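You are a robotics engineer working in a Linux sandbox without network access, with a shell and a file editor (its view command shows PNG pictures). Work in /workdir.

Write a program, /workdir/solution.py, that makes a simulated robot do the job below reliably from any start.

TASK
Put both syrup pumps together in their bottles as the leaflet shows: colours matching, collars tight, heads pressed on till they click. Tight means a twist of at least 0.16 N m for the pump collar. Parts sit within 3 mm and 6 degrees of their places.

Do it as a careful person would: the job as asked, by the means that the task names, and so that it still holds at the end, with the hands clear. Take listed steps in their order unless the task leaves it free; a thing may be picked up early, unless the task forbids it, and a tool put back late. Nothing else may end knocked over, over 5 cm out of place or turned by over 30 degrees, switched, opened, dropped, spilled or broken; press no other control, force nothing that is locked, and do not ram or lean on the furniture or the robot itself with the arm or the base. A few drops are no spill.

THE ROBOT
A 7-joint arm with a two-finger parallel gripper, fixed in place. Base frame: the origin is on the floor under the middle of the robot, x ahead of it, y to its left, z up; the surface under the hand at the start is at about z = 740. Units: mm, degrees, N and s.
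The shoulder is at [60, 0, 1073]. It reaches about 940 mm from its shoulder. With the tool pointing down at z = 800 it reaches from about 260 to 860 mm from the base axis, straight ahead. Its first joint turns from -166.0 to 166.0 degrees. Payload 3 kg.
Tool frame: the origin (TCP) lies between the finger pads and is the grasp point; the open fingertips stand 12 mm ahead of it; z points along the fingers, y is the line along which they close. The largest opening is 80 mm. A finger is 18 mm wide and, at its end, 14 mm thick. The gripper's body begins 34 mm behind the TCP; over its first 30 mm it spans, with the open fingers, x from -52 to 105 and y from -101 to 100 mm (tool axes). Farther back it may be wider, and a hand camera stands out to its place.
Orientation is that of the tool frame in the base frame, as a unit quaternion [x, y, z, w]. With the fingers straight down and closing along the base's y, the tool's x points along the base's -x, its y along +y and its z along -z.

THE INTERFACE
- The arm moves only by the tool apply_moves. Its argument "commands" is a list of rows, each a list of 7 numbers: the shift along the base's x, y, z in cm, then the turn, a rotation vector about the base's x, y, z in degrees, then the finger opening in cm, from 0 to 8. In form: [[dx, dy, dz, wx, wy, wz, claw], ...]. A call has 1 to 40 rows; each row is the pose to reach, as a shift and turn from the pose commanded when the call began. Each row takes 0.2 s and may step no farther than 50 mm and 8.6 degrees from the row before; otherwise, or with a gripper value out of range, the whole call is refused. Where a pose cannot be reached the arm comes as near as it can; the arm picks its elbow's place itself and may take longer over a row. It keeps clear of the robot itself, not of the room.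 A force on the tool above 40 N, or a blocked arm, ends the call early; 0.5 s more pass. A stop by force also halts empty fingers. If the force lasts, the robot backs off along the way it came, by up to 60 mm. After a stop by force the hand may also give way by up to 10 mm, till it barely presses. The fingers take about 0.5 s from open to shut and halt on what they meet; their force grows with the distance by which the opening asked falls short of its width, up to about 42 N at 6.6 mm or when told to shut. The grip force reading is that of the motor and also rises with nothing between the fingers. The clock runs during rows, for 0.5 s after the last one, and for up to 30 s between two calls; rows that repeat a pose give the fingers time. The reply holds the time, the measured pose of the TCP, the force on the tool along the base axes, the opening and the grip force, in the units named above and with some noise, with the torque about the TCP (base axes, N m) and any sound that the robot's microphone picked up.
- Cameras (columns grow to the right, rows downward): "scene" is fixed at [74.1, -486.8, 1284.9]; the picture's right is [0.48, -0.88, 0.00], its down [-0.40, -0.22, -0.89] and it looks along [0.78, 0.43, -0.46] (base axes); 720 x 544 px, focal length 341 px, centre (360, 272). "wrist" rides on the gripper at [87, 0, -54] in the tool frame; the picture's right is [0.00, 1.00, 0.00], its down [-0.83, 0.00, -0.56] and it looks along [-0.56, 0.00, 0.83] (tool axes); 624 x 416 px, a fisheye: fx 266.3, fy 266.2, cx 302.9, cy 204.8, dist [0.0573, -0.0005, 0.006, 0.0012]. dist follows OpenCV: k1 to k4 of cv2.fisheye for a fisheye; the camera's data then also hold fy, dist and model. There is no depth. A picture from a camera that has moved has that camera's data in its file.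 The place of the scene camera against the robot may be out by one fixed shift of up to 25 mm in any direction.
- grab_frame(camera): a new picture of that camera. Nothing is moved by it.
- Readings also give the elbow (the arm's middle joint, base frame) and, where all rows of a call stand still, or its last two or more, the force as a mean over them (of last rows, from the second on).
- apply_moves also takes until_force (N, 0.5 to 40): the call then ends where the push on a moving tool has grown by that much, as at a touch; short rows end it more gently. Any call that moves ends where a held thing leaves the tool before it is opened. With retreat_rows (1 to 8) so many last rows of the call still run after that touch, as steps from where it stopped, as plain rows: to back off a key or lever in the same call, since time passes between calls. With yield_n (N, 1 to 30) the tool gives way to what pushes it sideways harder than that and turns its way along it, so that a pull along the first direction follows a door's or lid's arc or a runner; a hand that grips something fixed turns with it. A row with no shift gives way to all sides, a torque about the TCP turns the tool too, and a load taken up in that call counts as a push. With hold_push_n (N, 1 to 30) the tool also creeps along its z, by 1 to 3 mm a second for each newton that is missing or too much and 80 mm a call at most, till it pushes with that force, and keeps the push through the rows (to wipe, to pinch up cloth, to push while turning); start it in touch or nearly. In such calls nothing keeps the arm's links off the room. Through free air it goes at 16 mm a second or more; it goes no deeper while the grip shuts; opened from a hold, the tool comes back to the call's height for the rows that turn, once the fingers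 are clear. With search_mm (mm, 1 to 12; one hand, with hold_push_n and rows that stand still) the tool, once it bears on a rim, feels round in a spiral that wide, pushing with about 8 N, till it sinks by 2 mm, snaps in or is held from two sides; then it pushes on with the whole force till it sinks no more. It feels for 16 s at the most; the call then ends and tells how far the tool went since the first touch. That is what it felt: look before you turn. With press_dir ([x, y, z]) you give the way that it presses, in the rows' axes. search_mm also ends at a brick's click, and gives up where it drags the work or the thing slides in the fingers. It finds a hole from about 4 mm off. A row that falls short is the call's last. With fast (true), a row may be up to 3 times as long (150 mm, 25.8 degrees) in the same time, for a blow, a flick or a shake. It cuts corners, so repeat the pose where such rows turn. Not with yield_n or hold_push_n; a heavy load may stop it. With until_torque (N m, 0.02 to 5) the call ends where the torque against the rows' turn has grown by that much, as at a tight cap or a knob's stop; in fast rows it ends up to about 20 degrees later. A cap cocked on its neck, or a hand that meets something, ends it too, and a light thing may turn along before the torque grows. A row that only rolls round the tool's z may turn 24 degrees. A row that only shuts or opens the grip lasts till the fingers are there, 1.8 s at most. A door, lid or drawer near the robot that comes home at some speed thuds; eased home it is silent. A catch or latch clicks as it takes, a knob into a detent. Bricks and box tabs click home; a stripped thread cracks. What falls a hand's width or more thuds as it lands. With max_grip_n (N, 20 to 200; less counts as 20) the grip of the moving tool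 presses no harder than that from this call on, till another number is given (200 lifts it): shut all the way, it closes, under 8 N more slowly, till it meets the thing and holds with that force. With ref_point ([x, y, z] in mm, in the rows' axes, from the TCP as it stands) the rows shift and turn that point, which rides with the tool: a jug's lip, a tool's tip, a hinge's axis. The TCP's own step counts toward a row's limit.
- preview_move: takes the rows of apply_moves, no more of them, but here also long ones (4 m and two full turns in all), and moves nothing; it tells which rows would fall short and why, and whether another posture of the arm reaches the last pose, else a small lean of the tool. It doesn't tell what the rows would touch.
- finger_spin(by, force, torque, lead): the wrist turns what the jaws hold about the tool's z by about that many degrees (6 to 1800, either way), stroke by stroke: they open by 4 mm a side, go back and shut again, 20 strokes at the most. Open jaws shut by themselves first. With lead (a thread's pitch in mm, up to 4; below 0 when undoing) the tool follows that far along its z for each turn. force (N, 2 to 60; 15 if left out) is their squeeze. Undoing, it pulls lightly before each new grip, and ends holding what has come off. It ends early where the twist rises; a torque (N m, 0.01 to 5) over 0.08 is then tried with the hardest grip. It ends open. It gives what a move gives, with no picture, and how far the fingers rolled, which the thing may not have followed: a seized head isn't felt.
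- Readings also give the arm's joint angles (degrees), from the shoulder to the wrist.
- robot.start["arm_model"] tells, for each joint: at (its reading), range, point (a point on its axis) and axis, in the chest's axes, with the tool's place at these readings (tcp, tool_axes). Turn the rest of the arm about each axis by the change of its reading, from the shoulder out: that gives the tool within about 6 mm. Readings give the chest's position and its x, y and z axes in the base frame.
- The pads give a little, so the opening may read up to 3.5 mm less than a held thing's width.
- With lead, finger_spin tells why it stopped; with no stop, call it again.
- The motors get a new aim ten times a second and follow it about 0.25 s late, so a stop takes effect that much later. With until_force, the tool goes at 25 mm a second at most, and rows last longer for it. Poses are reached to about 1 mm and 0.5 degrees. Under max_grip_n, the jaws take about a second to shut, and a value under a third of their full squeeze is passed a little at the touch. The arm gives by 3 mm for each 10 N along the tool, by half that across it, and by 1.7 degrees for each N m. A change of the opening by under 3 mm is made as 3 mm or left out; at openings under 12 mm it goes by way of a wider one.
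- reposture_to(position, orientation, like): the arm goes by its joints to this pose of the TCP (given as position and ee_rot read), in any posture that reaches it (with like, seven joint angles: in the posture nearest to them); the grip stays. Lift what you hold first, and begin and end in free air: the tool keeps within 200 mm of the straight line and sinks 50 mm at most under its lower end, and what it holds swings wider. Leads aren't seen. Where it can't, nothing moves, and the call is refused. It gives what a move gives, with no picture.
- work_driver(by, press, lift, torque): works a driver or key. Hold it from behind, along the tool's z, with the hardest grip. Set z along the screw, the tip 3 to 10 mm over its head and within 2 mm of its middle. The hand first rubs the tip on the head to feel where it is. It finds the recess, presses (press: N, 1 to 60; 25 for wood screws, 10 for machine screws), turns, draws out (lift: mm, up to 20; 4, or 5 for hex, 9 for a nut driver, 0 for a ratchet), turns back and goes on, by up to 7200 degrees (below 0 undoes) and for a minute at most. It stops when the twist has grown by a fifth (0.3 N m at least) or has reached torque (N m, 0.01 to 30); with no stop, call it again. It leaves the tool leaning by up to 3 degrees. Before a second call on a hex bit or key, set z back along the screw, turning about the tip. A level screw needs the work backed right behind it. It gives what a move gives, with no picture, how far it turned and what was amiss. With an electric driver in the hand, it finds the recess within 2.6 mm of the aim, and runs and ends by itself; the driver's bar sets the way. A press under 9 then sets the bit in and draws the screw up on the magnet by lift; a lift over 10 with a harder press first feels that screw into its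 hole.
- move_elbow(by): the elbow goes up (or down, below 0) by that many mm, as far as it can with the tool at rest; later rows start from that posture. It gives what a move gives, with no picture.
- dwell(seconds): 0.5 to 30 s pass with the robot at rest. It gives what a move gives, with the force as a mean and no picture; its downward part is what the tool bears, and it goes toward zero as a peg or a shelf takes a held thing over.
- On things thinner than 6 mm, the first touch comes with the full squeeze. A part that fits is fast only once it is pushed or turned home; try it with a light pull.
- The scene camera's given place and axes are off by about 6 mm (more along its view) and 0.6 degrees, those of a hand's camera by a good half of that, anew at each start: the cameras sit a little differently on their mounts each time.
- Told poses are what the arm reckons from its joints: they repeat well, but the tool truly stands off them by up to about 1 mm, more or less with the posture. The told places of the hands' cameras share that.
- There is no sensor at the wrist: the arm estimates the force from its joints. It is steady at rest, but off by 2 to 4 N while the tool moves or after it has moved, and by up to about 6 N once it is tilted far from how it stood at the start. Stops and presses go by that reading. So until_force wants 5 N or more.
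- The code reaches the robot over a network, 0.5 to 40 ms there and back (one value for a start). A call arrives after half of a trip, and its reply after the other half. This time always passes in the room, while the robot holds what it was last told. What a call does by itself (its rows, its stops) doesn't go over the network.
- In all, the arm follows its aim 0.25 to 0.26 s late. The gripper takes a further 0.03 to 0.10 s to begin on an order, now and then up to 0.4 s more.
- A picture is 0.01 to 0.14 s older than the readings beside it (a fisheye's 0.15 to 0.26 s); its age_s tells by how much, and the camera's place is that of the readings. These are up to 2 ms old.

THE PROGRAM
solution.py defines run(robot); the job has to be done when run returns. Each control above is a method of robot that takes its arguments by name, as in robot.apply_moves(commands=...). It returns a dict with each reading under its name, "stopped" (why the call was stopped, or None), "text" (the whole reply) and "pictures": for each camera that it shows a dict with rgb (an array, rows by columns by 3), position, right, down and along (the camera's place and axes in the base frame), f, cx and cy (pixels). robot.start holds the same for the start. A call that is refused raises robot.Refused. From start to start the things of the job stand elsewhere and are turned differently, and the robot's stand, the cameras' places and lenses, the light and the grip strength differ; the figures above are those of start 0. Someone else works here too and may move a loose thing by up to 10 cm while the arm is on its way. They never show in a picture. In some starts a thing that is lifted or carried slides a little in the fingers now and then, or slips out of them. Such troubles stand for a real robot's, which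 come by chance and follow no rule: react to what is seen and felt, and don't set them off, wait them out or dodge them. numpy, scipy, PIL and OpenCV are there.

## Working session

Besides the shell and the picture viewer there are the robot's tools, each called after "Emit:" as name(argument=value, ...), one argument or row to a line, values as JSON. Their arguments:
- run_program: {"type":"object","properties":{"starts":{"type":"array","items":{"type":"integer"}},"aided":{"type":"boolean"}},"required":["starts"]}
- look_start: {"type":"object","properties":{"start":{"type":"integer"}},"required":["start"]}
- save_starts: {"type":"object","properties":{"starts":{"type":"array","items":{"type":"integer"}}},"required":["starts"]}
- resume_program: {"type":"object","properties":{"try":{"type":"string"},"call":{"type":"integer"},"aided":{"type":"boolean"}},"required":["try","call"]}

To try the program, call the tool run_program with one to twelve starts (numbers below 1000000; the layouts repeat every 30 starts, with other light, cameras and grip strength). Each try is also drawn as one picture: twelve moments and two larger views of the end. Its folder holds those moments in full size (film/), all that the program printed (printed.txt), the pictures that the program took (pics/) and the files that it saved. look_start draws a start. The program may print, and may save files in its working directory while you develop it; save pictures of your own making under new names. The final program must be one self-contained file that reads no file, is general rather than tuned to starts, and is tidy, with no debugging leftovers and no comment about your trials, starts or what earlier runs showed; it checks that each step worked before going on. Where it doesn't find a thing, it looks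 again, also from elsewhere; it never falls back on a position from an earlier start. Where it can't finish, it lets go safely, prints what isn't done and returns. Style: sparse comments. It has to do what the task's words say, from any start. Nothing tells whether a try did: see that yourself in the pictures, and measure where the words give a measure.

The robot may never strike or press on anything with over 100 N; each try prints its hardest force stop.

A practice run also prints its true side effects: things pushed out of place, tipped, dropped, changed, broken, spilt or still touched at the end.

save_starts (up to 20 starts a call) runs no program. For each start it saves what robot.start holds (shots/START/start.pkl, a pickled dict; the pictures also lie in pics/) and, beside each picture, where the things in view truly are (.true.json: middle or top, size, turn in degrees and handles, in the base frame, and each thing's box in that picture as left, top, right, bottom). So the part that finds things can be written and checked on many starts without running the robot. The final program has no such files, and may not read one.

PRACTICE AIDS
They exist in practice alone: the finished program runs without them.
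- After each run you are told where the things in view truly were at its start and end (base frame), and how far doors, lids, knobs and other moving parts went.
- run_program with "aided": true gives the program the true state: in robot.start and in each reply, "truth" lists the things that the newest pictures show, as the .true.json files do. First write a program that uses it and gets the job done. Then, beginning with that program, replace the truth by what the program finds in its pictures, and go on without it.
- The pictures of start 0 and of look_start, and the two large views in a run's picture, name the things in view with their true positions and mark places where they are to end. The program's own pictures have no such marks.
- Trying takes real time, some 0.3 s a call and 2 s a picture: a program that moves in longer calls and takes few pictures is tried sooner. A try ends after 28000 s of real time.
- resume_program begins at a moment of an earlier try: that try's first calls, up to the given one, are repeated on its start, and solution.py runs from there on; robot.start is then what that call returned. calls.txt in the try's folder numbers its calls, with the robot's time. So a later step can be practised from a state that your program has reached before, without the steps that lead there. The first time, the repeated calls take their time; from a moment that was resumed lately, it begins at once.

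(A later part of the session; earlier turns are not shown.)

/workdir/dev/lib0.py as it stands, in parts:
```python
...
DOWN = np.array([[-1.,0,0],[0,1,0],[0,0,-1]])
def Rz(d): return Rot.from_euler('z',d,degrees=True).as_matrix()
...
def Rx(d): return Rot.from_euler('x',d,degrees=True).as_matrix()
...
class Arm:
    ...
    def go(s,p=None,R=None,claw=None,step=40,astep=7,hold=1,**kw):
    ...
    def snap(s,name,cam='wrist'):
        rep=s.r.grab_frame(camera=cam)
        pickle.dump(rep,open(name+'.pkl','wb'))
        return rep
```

View /workdir/v1.jpg

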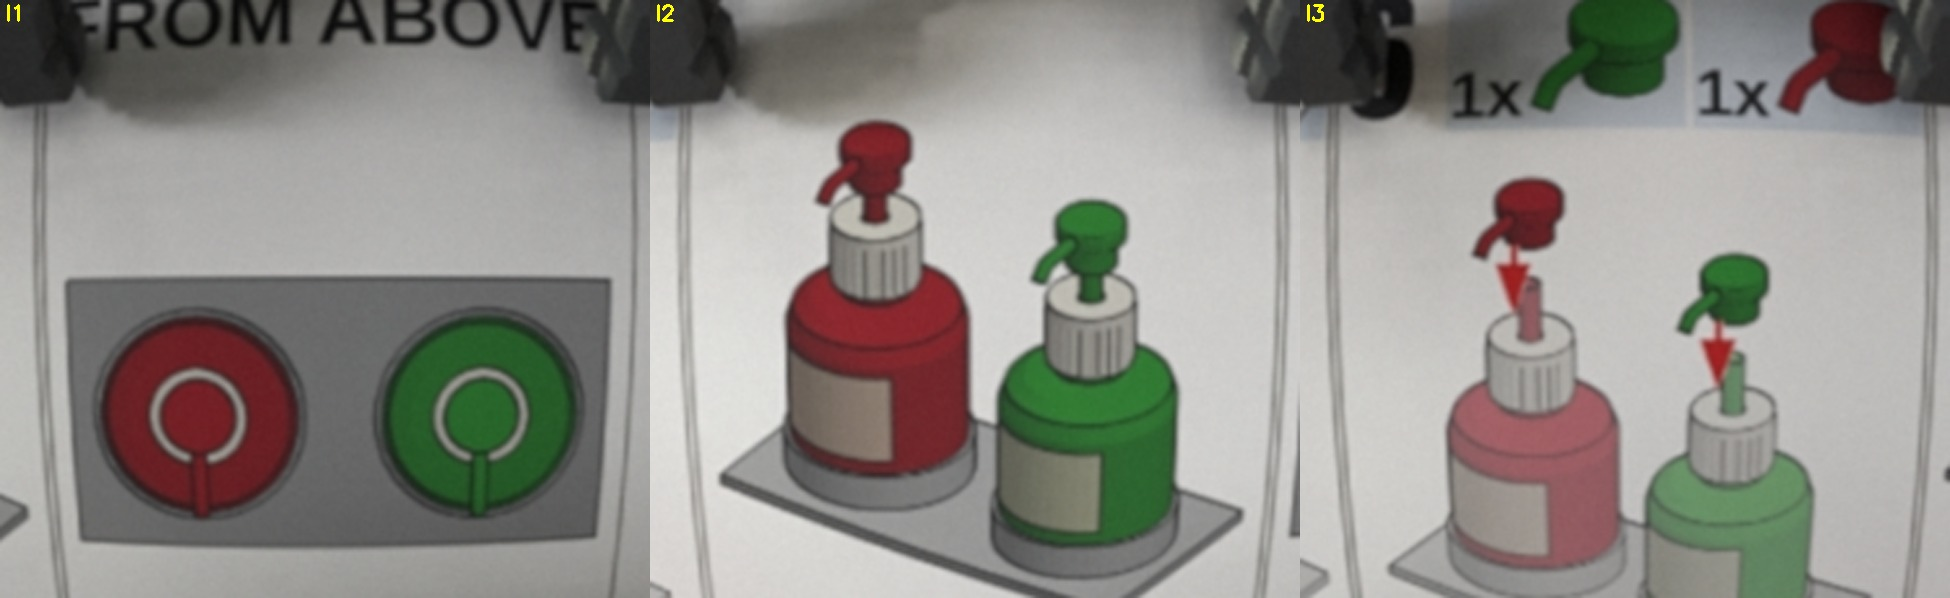

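View /workdir/v.jpg

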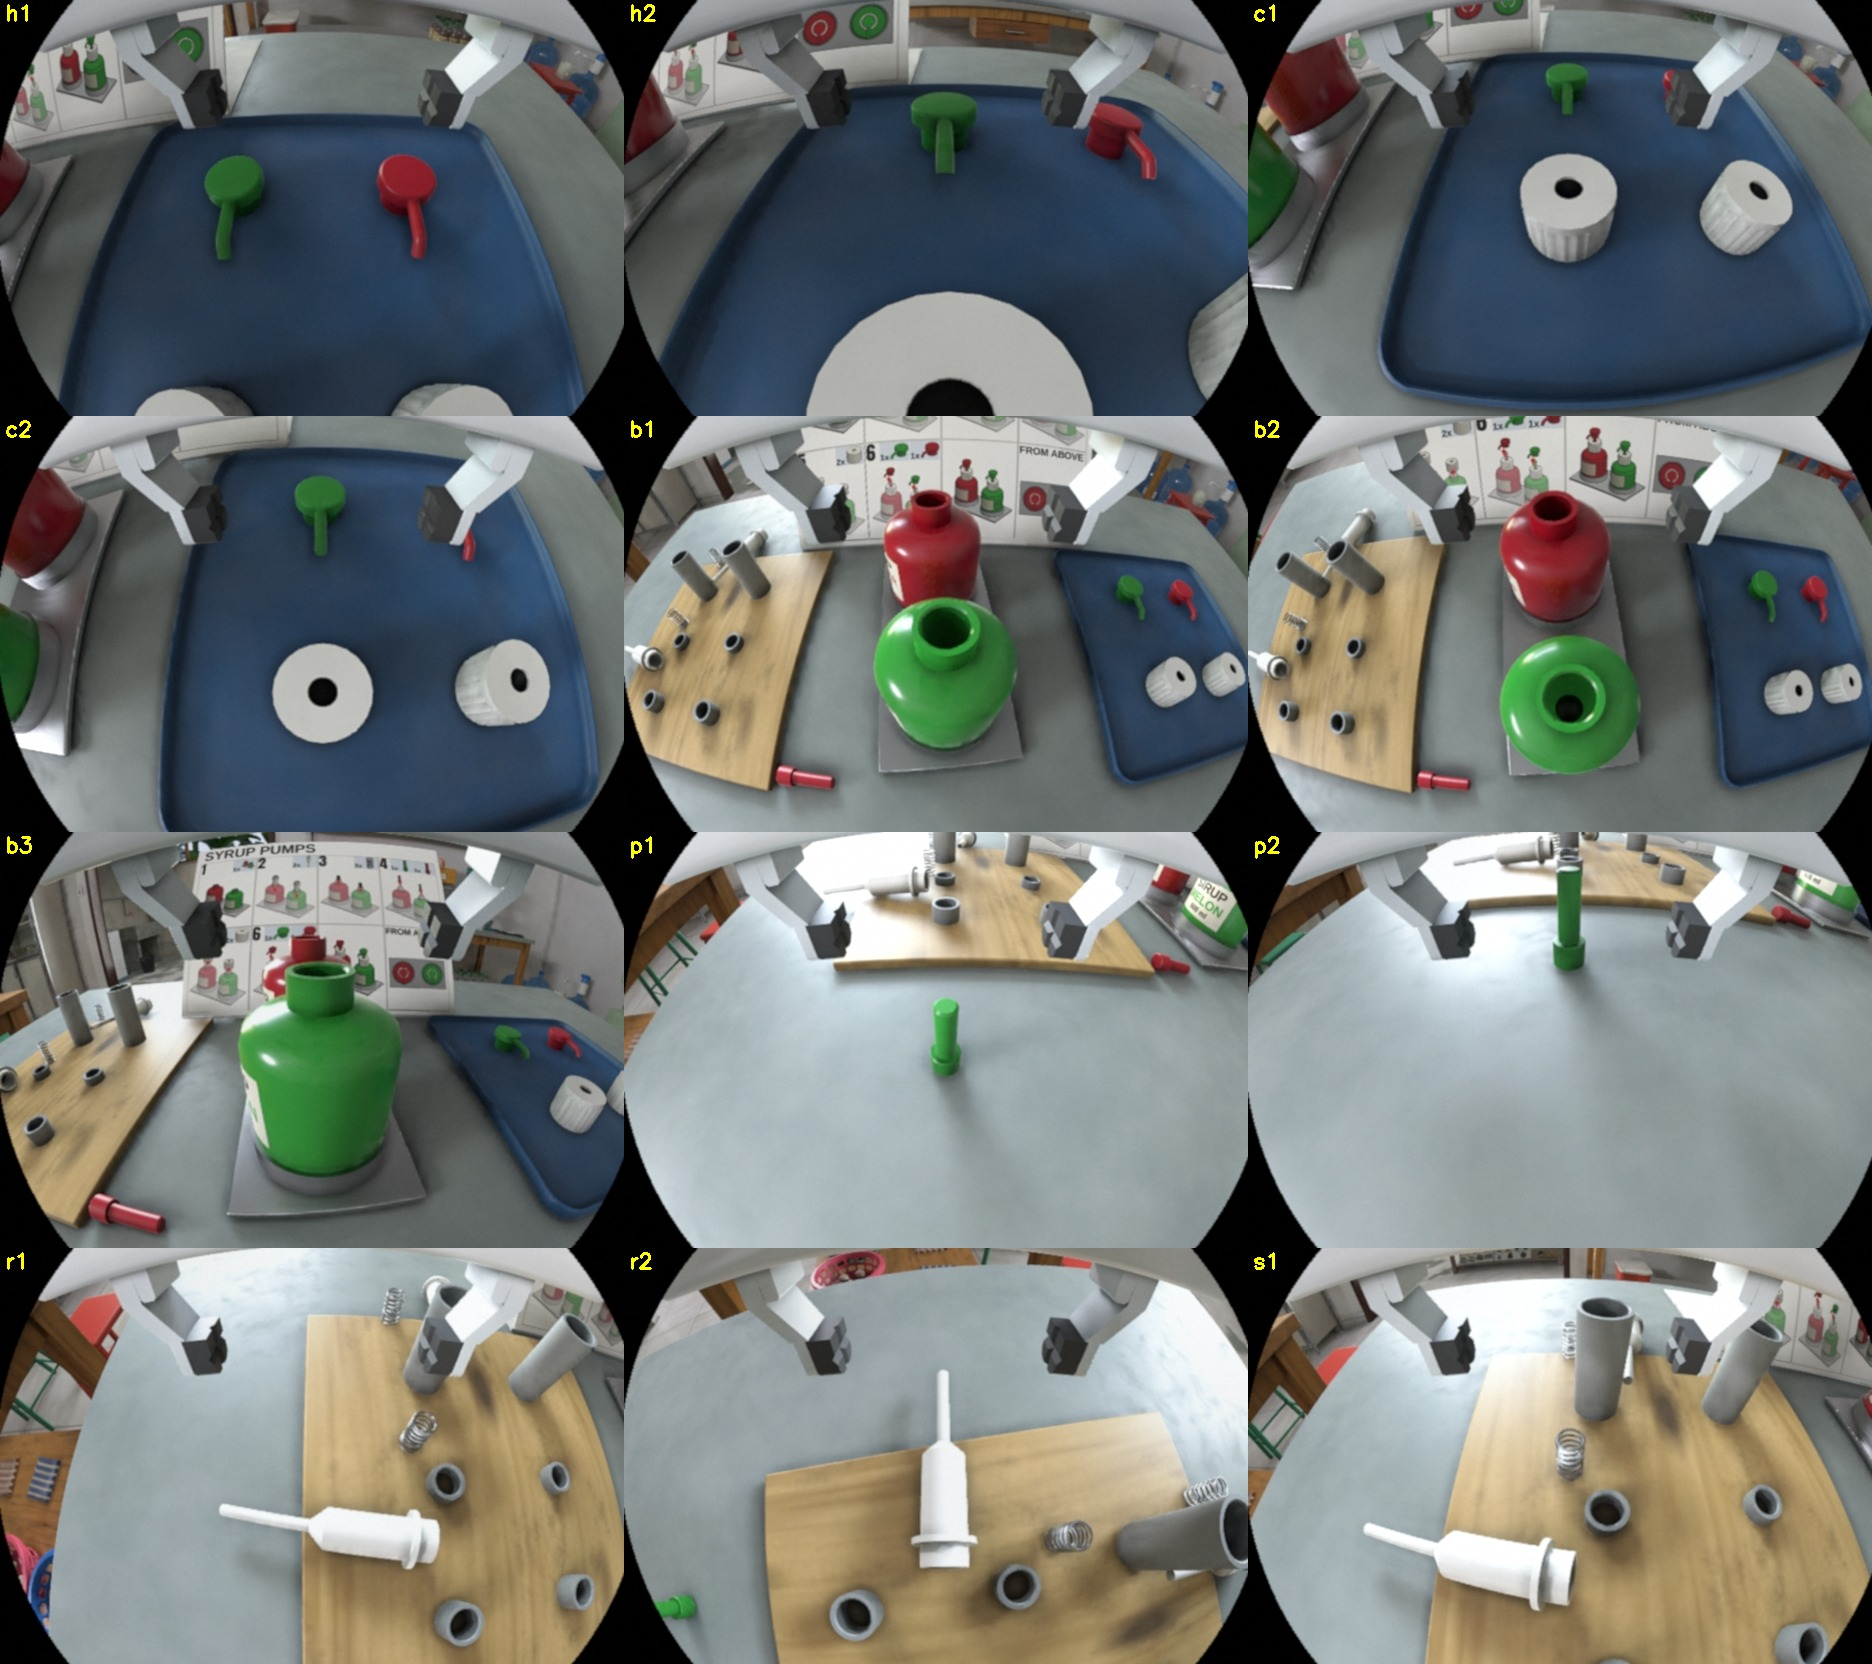

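```bash
cd /workdir; python3 -c "
import pickle,cv2,numpy as np
def g(n,x,y,w=160,h=160,run='004'):
    im=pickle.load(open(f'runs/{run}_start8/{n}.pkl','rb'))['pictures']['wrist']['rgb'][::-1,::-1,::-1]
    return cv2.resize(im[y:y+h,x:x+w],None,fx=3,fy=3,interpolation=cv2.INTER_CUBIC)
a=[g('p2',100,0),g('p2',390,0),g('c110',390,0,run='003'),g('p2',240,0)]
b=[g('s1',240,130),g('r2',240,170),g('p1',240,130),g('b2',240,210)]
c=[g('r2',380,200),g('b3',50,300,h=116).repeat(1,0),g('h2',450,60),g('r1',300,220)]
c[1]=np.vstack([c[1],np.zeros((480-c[1].shape[0],480,3),np.uint8)])
cv2.imwrite('v.jpg',np.vstack([np.hstack(a),np.hstack(b),np.hstack(c)]))
"
```

```text
(no output)
```

View /workdir/v.jpg

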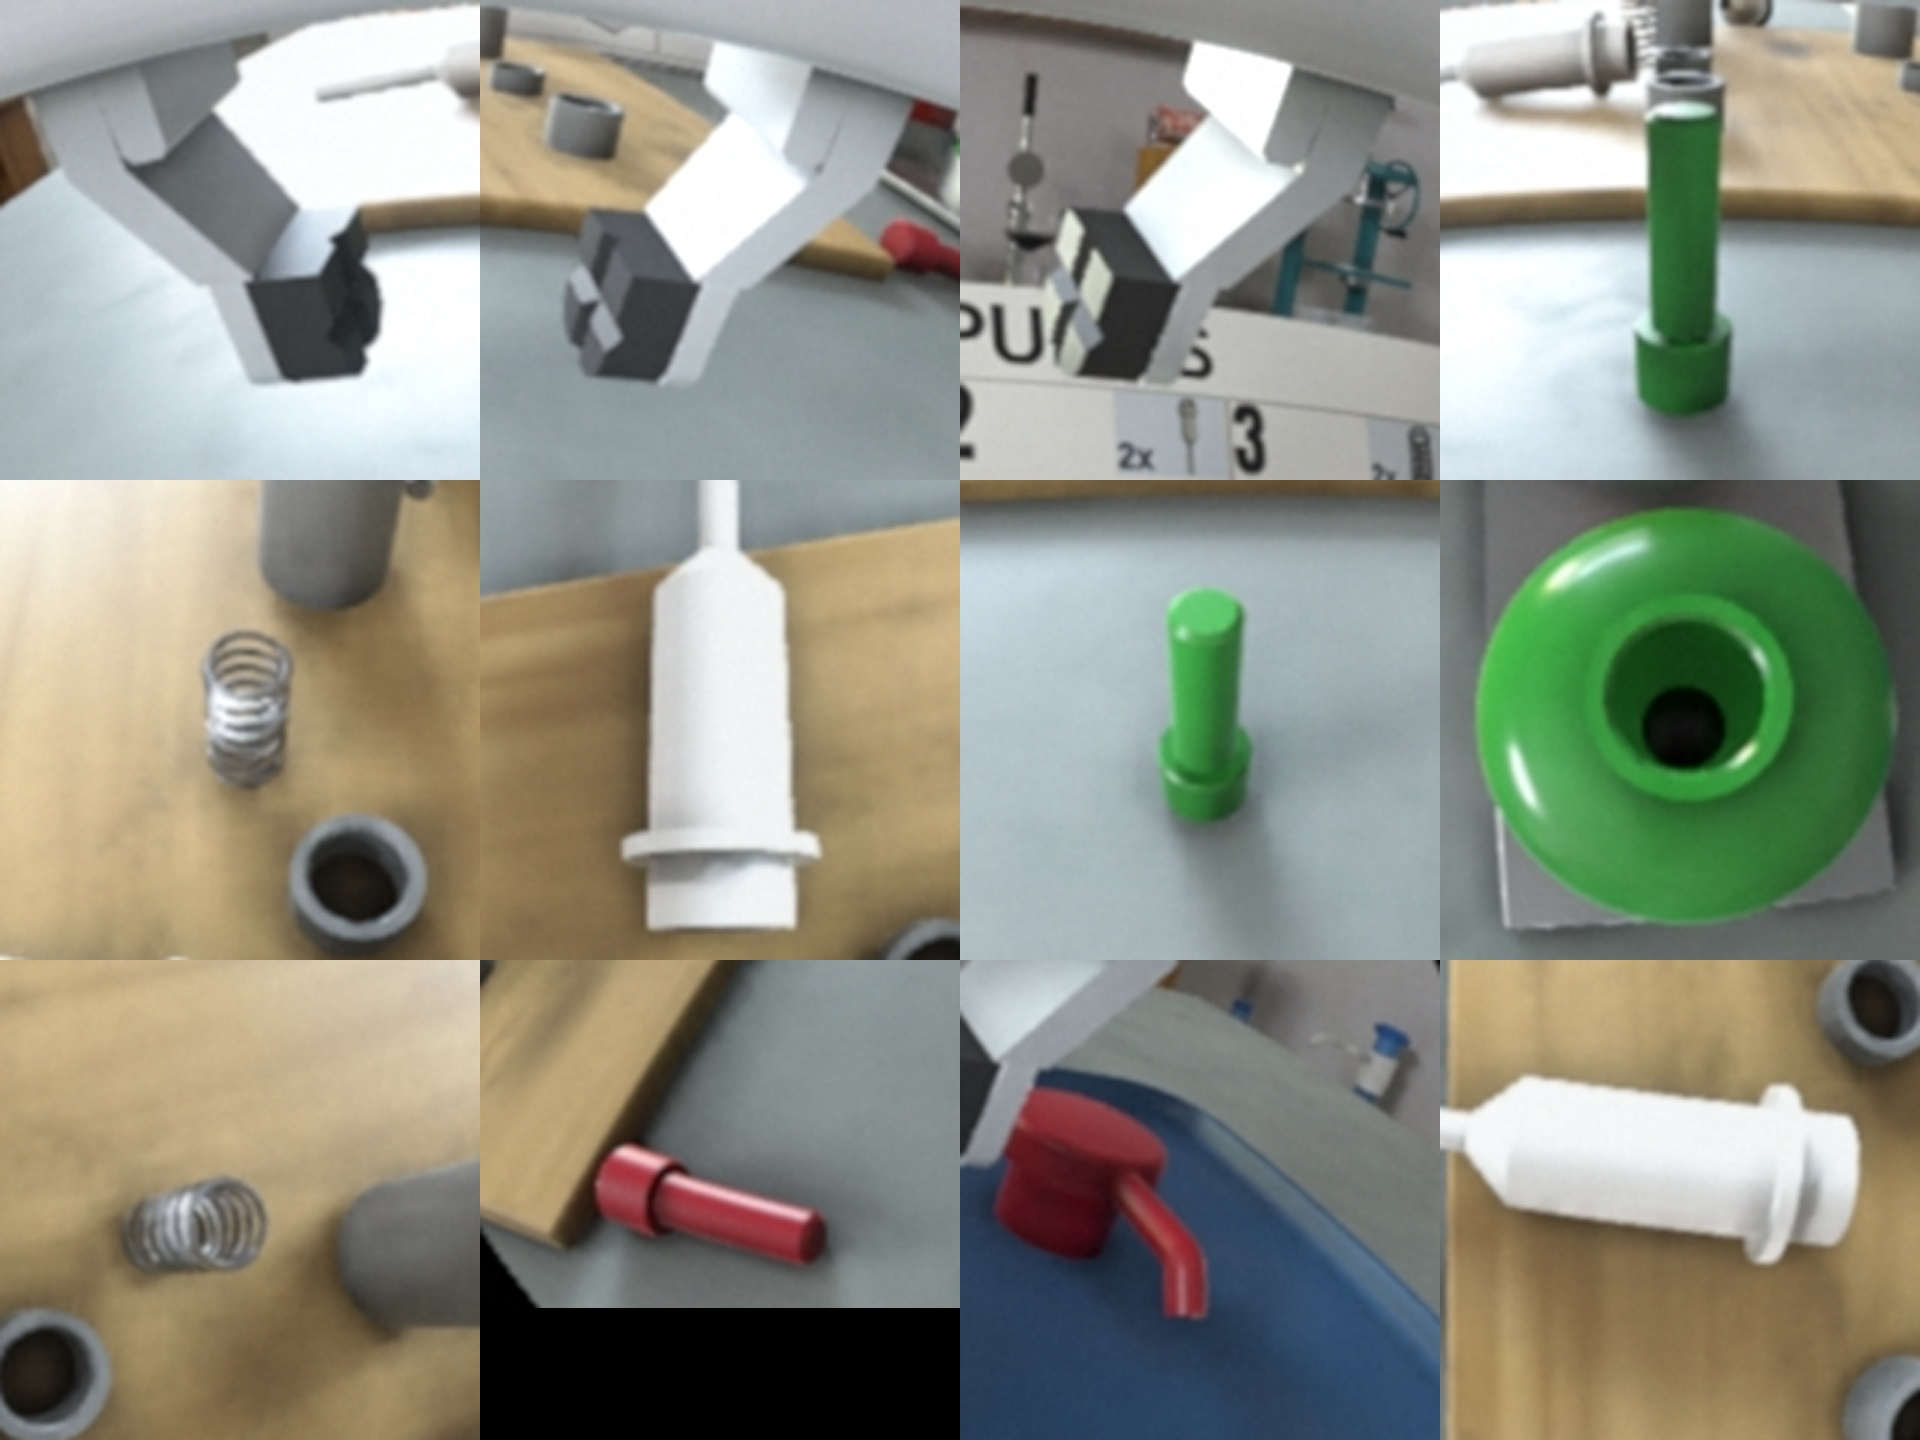

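```bash
cd /workdir; python3 -c "
import pickle,numpy as np
for s in (0,8,12,13,16,17,7):
    d=pickle.load(open(f'shots/{s}/start.pkl','rb'))['pictures']['scene']; print(s,d['position'],d['along'],d['right'],d['f'])
"
```

```text
0 [  74.1 -486.8 1284.9] [ 0.7809  0.4274 -0.4556] [ 0.4802 -0.8772  0.    ] 340.6
8 [  60.7 -629.8 1438.3] [ 0.3458  0.6563 -0.6706] [ 0.8847 -0.4661  0.    ] 330.0
12 [  74.5  492.3 1281.9] [ 0.7942 -0.2512 -0.5533] [-0.3015 -0.9535  0.    ] 277.5
13 [ 226.7  482.4 1434.6] [ 0.2187 -0.5704 -0.7917] [-0.9337 -0.358   0.    ] 338.5
16 [ 401.4  626.8 1278.8] [ 0.0467 -0.7537 -0.6556] [-0.9981 -0.0618  0.    ] 324.7
17 [ 396.5 -634.9 1432.3] [-0.1158  0.4892 -0.8645] [0.9731 0.2304 0.    ] 359.1
7 [ 398.4  480.9 1434.8] [-0.0529 -0.6195 -0.7832] [-0.9964  0.0851  0.    ] 330.2
```

```bash
cd /workdir; cat > dev/e3.py <<'EOF'
def run(robot):
    a=Arm(robot)
    B=Rx(27)
    a.go([450,360,1100],B@DOWN,hold=3); a.snap('s0','scene')
    a.go(None,B@Rz(90)@DOWN,hold=3); a.snap('s1','scene')
    a.go(None,B@Rz(90)@DOWN,claw=3,hold=5); a.snap('s2','scene')
    a.go(None,B@Rz(0)@DOWN,claw=8); 
    a.go(None,B@Rz(-90)@DOWN,hold=3); a.snap('s3','scene')
    a.go([480,360,1170],Rx(100)@Rz(0)@DOWN,hold=3); a.snap('s4','scene')
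    a.go([480,400,1140],Rx(120)@Rz(0)@DOWN,hold=3); a.snap('s5','scene')
EOF
cat dev/lib0.py dev/e3.py > solution.py
```

```text
(no output)
```

Emit:
run_program(
  starts=[16],
  aided=true,
)

```text
start 16: the program ran to its end; ended at 21 s after 13 calls; force stops 0; side effects: none; picture: runs/005_start16/film.png
truly, at the start (base frame, mm): syrup stand middle [752.0, 148.0, 803.0], turned 147.0 degrees; pump barrel middle [622.0, -168.0, 761.0], turned 11.0 degrees; pump spring middle [560.0, -138.0, 764.0], turned 120.0 degrees; red plunger middle [785.0, -73.0, 774.0], turned -68.0 degrees; pump barrel middle [722.0, -155.0, 761.0], turned -112.0 degrees; pump spring middle [561.0, -236.0, 764.0], turned 123.0 degrees; green plunger middle [852.0, -30.0, 747.0], turned -81.0 degrees; pump collar middle [720.0, 380.0, 760.0], turned 90.0 degrees; red pump head middle [605.0, 480.0, 756.0], turned 90.0 degrees; pump collar middle [720.0, 480.0, 760.0], turned 90.0 degrees; green pump head middle [605.0, 380.0, 756.0], turned 90.0 degrees; syrup pump leaflet middle [384.0, 138.0, 873.0], turned 90.0 degrees
truly, at the end (base frame, mm): syrup stand middle [752.0, 148.0, 803.0], turned 147.0 degrees; red plunger middle [785.0, -73.0, 774.0], turned -68.0 degrees; pump barrel middle [722.0, -155.0, 761.0], turned -112.0 degrees; green plunger middle [852.0, -30.0, 747.0], turned -81.0 degrees; pump collar middle [720.0, 380.0, 760.0], turned 90.0 degrees; red pump head middle [605.0, 480.0, 756.0], turned 90.0 degrees; pump collar middle [720.0, 480.0, 760.0], turned 90.0 degrees; green pump head middle [605.0, 380.0, 756.0], turned 90.0 degrees; syrup pump leaflet middle [384.0, 138.0, 873.0], turned 90.0 degrees; pump tray middle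 [660.0, 430.0, 746.0], turned 90.0 degrees
go [ 450.  360. 1100.] err [-0.2 -0.4 -0.3] F [0.2, -0.7, -1.3] w 80.0 0.0 q [40.7, -11.5, -2.5, 132.7, 29.4, 45.3, 19.7] t 2.0 [] 2.0s
go [ 450.  360. 1100.] err [ 0.  -0.2  0.2] F [0.8, -2.2, -0.9] w 80.0 0.1 q [47.4, -11.6, -9.1, 132.8, 28.0, 44.8, -69.5] t 5.7 [] 3.8s
go [ 450.  360. 1100.] err [ 0.  -0.2  0.2] F [0.8, -2.2, -0.9] w 30.4 0.1 q [47.5, -11.6, -9.1, 132.8, 28.0, 44.8, -69.5] t 7.8 [] 2.2s
go [ 450.  360. 1100.] err [-0.3 -0.3  0. ] F [1.1, -1.0, -1.4] w 80.0 0.1 q [38.3, -11.6, -0.3, 132.7, 30.1, 45.3, 19.3] t 11.2 [] 3.7s
go [ 450.  360. 1100.] err [ 0.1  0.2 -0.6] F [0.7, -1.3, 0.3] w 80.0 0.0 q [33.8, -11.4, 4.1, 132.4, 31.1, 46.0, 108.7] t 14.9 [] 3.8s
go [ 480.  360. 1170.] err [-0.6 -0.4 -0.1] F [2.4, -0.6, -0.2] w 80.0 0.1 q [44.8, -6.7, -22.2, 138.6, 111.3, 78.8, -47.2] t 19.2 [] 4.7s
go [ 480.  400. 1140.] err [ 0.  -0.2  0.1] F [2.9, -1.2, -1.1] w 80.0 0.1 q [45.9, 9.6, -20.1, 136.9, 129.8, 103.6, -57.4] t 21.0 [] 1.9s
```

```bash
cd /workdir; cat > dev/hand.py <<'EOF'
import pickle,cv2,numpy as np
exec(open('dev/lib0.py').read())
B=Rx(27)
P={'s0':([450,360,1100],B@DOWN,0),'s1':([450,360,1100],B@Rz(90)@DOWN,1),'s2':([450,360,1100],B@Rz(90)@DOWN,1),'s3':([450,360,1100],B@Rz(-90)@DOWN,1),'s4':([480,360,1170],Rx(100)@DOWN,2),'s5':([480,400,1140],Rx(120)@DOWN,2)}
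out=[]
for n,(p,R,m) in P.items():
    d=pickle.load(open(f'runs/005_start16/{n}.pkl','rb'))['pictures']['scene']
    u,v=np.meshgrid(np.arange(-160,160,.5),np.arange(-270,50,.5) if m<2 else np.arange(-160,160,.5))
    L=[np.stack([u,0*u,v],-1),np.stack([0*u,u,v],-1),np.stack([u,v,0*u-50],-1)][m]
    W=L@R.T+p-d['position']
    x=W@d['right']/(W@d['along'])*d['f']+d['cx']; y=W@d['down']/(W@d['along'])*d['f']+d['cy']
    im=cv2.remap(d['rgb'][:,:,::-1],x.astype('f4'),y.astype('f4'),cv2.INTER_CUBIC)
    for k in range(-150,151,50):
        c=int((k+160)*2); im[::4,c]=(0,255,255); cv2.putText(im,str(k),(c,12),0,.4,(0,0,255))
    v0=v[0,0]
    for k in range(-250,151,50):
        c=int((k-v0)*2)
        if 0<=c<640: im[c,::4]=(0,255,255); cv2.putText(im,str(k),(0,c),0,.4,(0,0,255))
    out.append(im)
cv2.imwrite('v.jpg',np.vstack([np.hstack(out[:3]),np.hstack(out[3:])]))
EOF
python3 dev/hand.py
```

```text
(no output)
```

View /workdir/v.jpg

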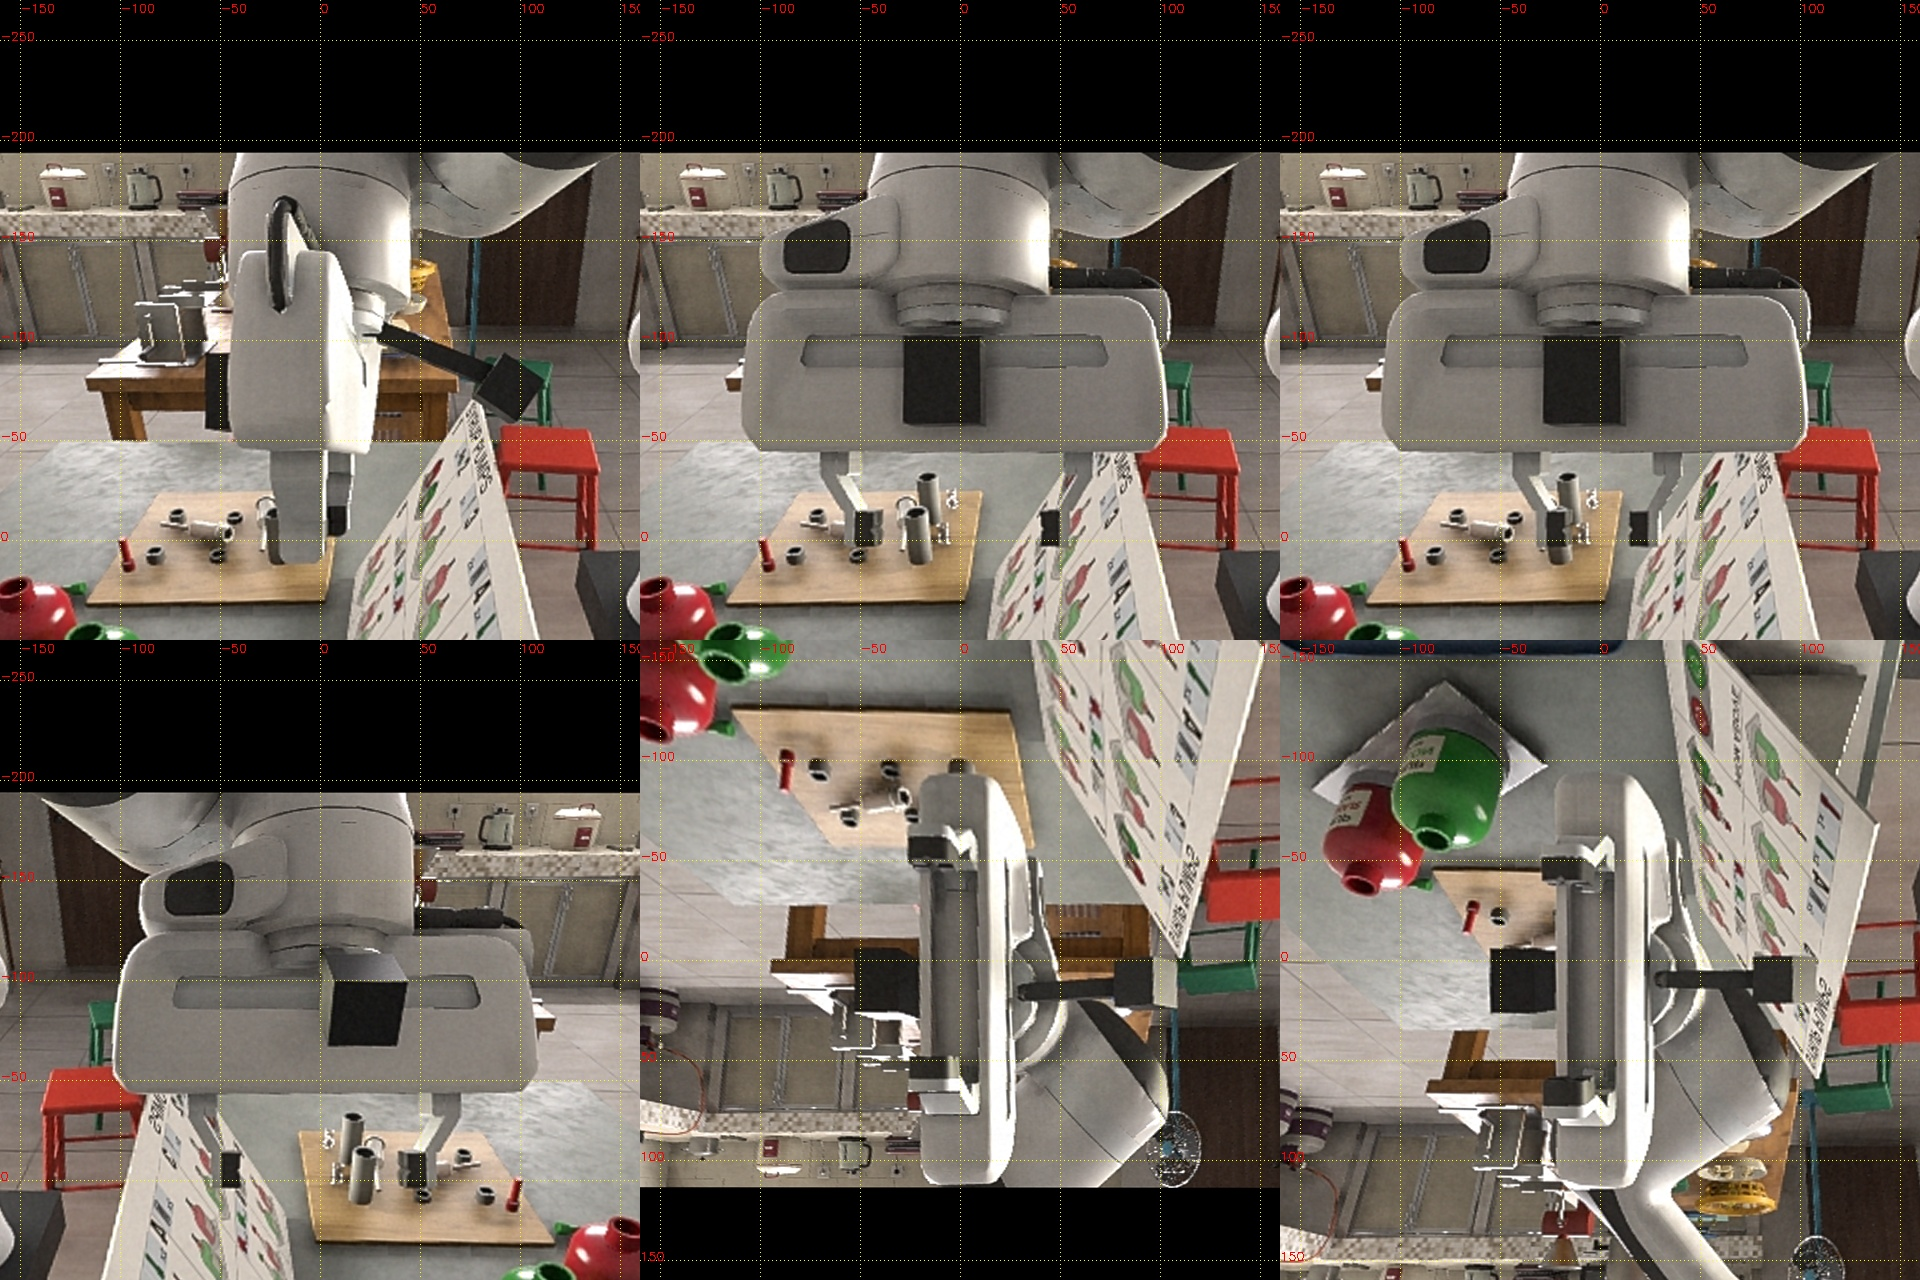

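```bash
cd /workdir
cat > dev/meas.py <<'EOF'
import pickle,cv2,numpy as np,sys
from scipy.optimize import least_squares
from scipy.spatial.transform import Rotation as Rot
class V:
    def __init__(s,p):
        s.p=p; s.rgb=p['rgb']; s.c0=np.array(p['position']); s.R0=np.stack([p['right'],p['down'],p['along']],1)
        s.F=cv2.GaussianBlur(cv2.cvtColor(s.rgb.astype('f4')/255,cv2.COLOR_RGB2Lab),(0,0),0.6)
    def cam(s,m): return s.c0+s.R0@m[:3], s.R0@Rot.from_rotvec(m[3:6]/100).as_matrix()
    def proj(s,P,m):
        c,R=s.cam(m); X=(P-c)@R; r=np.hypot(X[:,0],X[:,1])+1e-9; t=np.arctan2(r,X[:,2]); k=s.p['dist']; t2=t*t
        d=t*(1+t2*(k[0]+t2*(k[1]+t2*(k[2]+t2*k[3]))))/r*(1+m[6]/100)
        return np.stack([s.p['f']*d*X[:,0]+s.p['cx'],s.p['fy']*d*X[:,1]+s.p['cy']],1)
def frame(az,tilt): return Rot.from_euler('ZY',[az,tilt],degrees=True).as_matrix()
def local(prof,i,t,al):
    q=prof[i]*(1-t[:,None])+prof[np.minimum(i+1,len(prof)-1)]*t[:,None]
    return np.stack([q[:,0]*np.cos(al),q[:,0]*np.sin(al),q[:,1]],1)
def contour(prof,circ,sides,cam):
    rho=np.hypot(*cam[:2]); a0=np.arctan2(cam[1],cam[0]); I=[];T=[];A=[];dT=[];dA=[]
    for i in circ:
        n=max(12,int(prof[i,0]*4))
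        for a in np.arange(n)*2*np.pi/n: I.append(i);T.append(0);A.append(a);dT.append(0);dA.append(.01)
    for i in sides:
        d=prof[i+1]-prof[i]; L=np.hypot(*d); n=max(1,int(L/1.5))
        for t in (np.arange(n)+.5)/n:
            r,h=prof[i]+t*d; c=(r+d[0]/d[1]*(cam[2]-h))/rho
            if abs(c)<1:
                for sg in(-1,1): I.append(i);T.append(t);A.append(a0+sg*np.arccos(c));dT.append(.01);dA.append(0)
    I,T,A,dT,dA=map(np.array,(I,T,A,dT,dA)); P=local(prof,I,T,A)
    h0=prof[:,1].min(); M=np.zeros((int((prof[:,1].max()-h0)*10)+40,700),'u1')
    pp=np.stack([prof[:,0]*10,(prof[:,1]-h0)*10+20],1).astype('i4'); cv2.fillPoly(M,[pp],1); M=cv2.erode(M,np.ones((5,5),'u1'))
    D=cam-P; D/=np.linalg.norm(D,axis=1)[:,None]; Q=P[:,None]+D[:,None]*np.arange(.7,70,.7)[:,None]
    ins=M[np.clip(((Q[...,2]-h0)*10+20).astype(int),0,len(M)-1),np.clip((np.hypot(Q[...,0],Q[...,1])*10).astype(int),0,699)].any(1)
    return [x[~ins] for x in (I,T,A,dT,dA)]
def fit(things,par,free,views,wins=(8,6,4,3,2,2),draw=None):
    keys=list(free)
    def geo(th,p): 
        prof,o,R=th['geo'](p); return np.array(prof,float),np.array(o,float),R
    mnt=lambda p: np.array([p['m%d'%k] for k in range(7)])
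    for win in wins:
        C=[]
        for th in things:
            prof,o,R=geo(th,par)
            for vn in th['views']:
                v=views[vn]; I,T,A,dT,dA=contour(prof,th['circ'],th['sides'],(v.cam(mnt(par))[0]-o)@R)
                u=v.proj(local(prof,I,T,A)@R.T+o,mnt(par)); t=v.proj(local(prof,I,T+dT,A+dA)@R.T+o,mnt(par))-u
                n=np.stack([-t[:,1],t[:,0]],1); n/=np.linalg.norm(n,axis=1)[:,None]+1e-12
                s=np.arange(-win-1,win+1.01,.25); U=(u[:,None]+n[:,None]*s[:,None]).astype('f4')
                F=cv2.remap(v.F,U[...,0],U[...,1],cv2.INTER_CUBIC); G=np.linalg.norm(F[:,4:]-F[:,:-4],axis=2); s=s[2:-2]
                k=np.argmax(G*np.exp(-.5*(s/win)**2),1); ar=np.arange(len(k))
                for _ in range(3):
                    k=np.clip(k,1,len(s)-2); k=k+(G[ar,k+1]>G[ar,k])-(G[ar,k-1]>G[ar,k])
                ok=(k>0)&(k<len(s)-1); k=np.clip(k,1,len(s)-2); g=G[ar,k]
                off=s[k]+.25*np.clip(.5*(G[ar,k-1]-G[ar,k+1])/(G[ar,k-1]-2*g+G[ar,k+1]-1e-9),-1,1)
                ok&=(g>2)&(u[:,0]>5)&(u[:,0]<618)&(u[:,1]>5)&(u[:,1]<410)
                C.append((th,vn,I[ok],T[ok],A[ok],(u+n*off[:,None])[ok],n[ok],np.minimum(g[ok]/6,1),u))
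        def res(x):
            p=dict(par); p.update(zip(keys,x)); out=[]
            for th,vn,I,T,A,tg,n,w,_ in C:
                prof,o,R=geo(th,p); out.append(w*((views[vn].proj(local(prof,I,T,A)@R.T+o,mnt(p))-tg)*n).sum(1))
            return np.concatenate(out+[0.02*(x-x0)])
        x0=np.array([par[k] for k in keys],float)
        r=least_squares(res,x0,loss='cauchy',f_scale=win/5,max_nfev=12); par.update(zip(keys,r.x))
        print(win,len(r.fun),np.median(abs(r.fun)).round(3))
    print({k:round(float(par[k]),2) for k in keys})
    ims=[]
    for th,vn,I,T,A,tg,n,w,u in C:
        c=np.clip(u.mean(0),0,[624,416]); h=max(np.ptp(u,axis=0).max()/2+10,30); sc=190/h
        Mx=np.array([[sc,0,190-sc*c[0]],[0,sc,190-sc*c[1]]]); im=cv2.warpAffine(views[vn].rgb[:,:,::-1],Mx,(380,380),flags=cv2.INTER_CUBIC)
        for q in u@Mx[:,:2].T+Mx[:,2]: cv2.circle(im,(int(q[0]*16),int(q[1]*16)),14,(255,0,255),-1,cv2.LINE_AA,4)
        cv2.putText(im,vn,(3,15),0,.5,(0,255,255)); ims.append(im)
    while len(ims)%5: ims.append(ims[0]*0)
    cv2.imwrite('/workdir/v.jpg',np.vstack([np.hstack(ims[i:i+5]) for i in range(0,len(ims),5)]))
def load(run,names): return {n:V(pickle.load(open(f'{run}/{n}.pkl','rb'))['pictures']['wrist']) for n in names}
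EOF
cat > dev/meas1.py <<'EOF'
exec(open('/workdir/dev/meas.py').read())
views=load('runs/004_start8','h1,h2,c1,c2,b1,b2,b3,p1,p2,r1,r2,s1'.split(','))
E=np.eye(3)
par={'m%d'%k:0 for k in range(7)}
par.update(c1x=630,c1y=-280,c2x=630,c2y=-380,cr=20.7,ch=6.5,cz=777,gx=633,gy=-43,rx=753,ry=-33,nr=17,ni=13,nz=866,nl=848,br=45,
  px=456,py=302,pr=8.5,ph=12,ps=6,pl=50,bx=660,by=378,bz=761,baz=-100,bt=85,b_r=12,b_f=16,b_ft=3,b_top=15,b_body=-45,b_cone=-53,b_t=3.5,b_tip=-107,b_in=9.5)
collar=lambda k:(lambda p:([(0,744),(p['cr']+.3,744),(p['cr'],p['cz']),(p['ch'],p['cz']),(p['ch'],p['cz']-2),(0,p['cz']-2)],(p[k+'x'],p[k+'y'],0),E))
bottle=lambda k:(lambda p:([(0,750),(p['br'],765),(p['br'],815),(40,830),(p['nr'],p['nl']),(p['nr'],p['nz']),(p['ni'],p['nz']),(p['ni'],800),(0,800)],(p[k+'x'],p[k+'y'],0),E))
T=[dict(geo=collar('c1'),circ=[2,3],sides=[],views=['c1','c2','b1','b2','b3']),dict(geo=collar('c2'),circ=[2,3],sides=[],views=['c1','c2']),
 dict(geo=bottle('g'),circ=[5,6],sides=[1,4],views=['b1','b2','b3']),dict(geo=bottle('r'),circ=[5,6],sides=[4],views=['b1','b2'])]
fit(T,par,['m%d'%k for k in range(6)]+'c1x c1y c2x c2y gx gy rx ry'.split(),views,wins=(10,8,6,4))
fit(T,par,['m%d'%k for k in range(6)]+'c1x c1y c2x c2y cr ch gx gy rx ry nr ni nz br'.split(),views,wins=(4,3,2,2))
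pickle.dump(par,open('dev/par.pkl','wb'))
EOF
python3 dev/meas1.py
```

```text
10 1476 1.113
8 1504 0.977
6 1500 0.831
4 1474 0.654
{'m0': 8.14, 'm1': 0.2, 'm2': 4.79, 'm3': 1.43, 'm4': -0.65, 'm5': 0.41, 'c1x': 631.18, 'c1y': -272.4, 'c2x': 631.31, 'c2y': -371.08, 'gx': 633.45, 'gy': -35.2, 'rx': 753.57, 'ry': -24.91}
4 1482 0.332
3 1501 0.307
2 1476 0.279
2 1473 0.275
{'m0': 54.2, 'm1': -2.42, 'm2': 1.83, 'm3': -0.0, 'm4': -0.36, 'm5': 0.55, 'c1x': 630.21, 'c1y': -225.92, 'c2x': 630.09, 'c2y': -325.8, 'cr': 21.66, 'ch': 6.0, 'gx': 631.72, 'gy': 11.36, 'rx': 754.79, 'ry': 21.67, 'nr': 17.07, 'ni': 12.96, 'nz': 866.51, 'br': 44.33}
```

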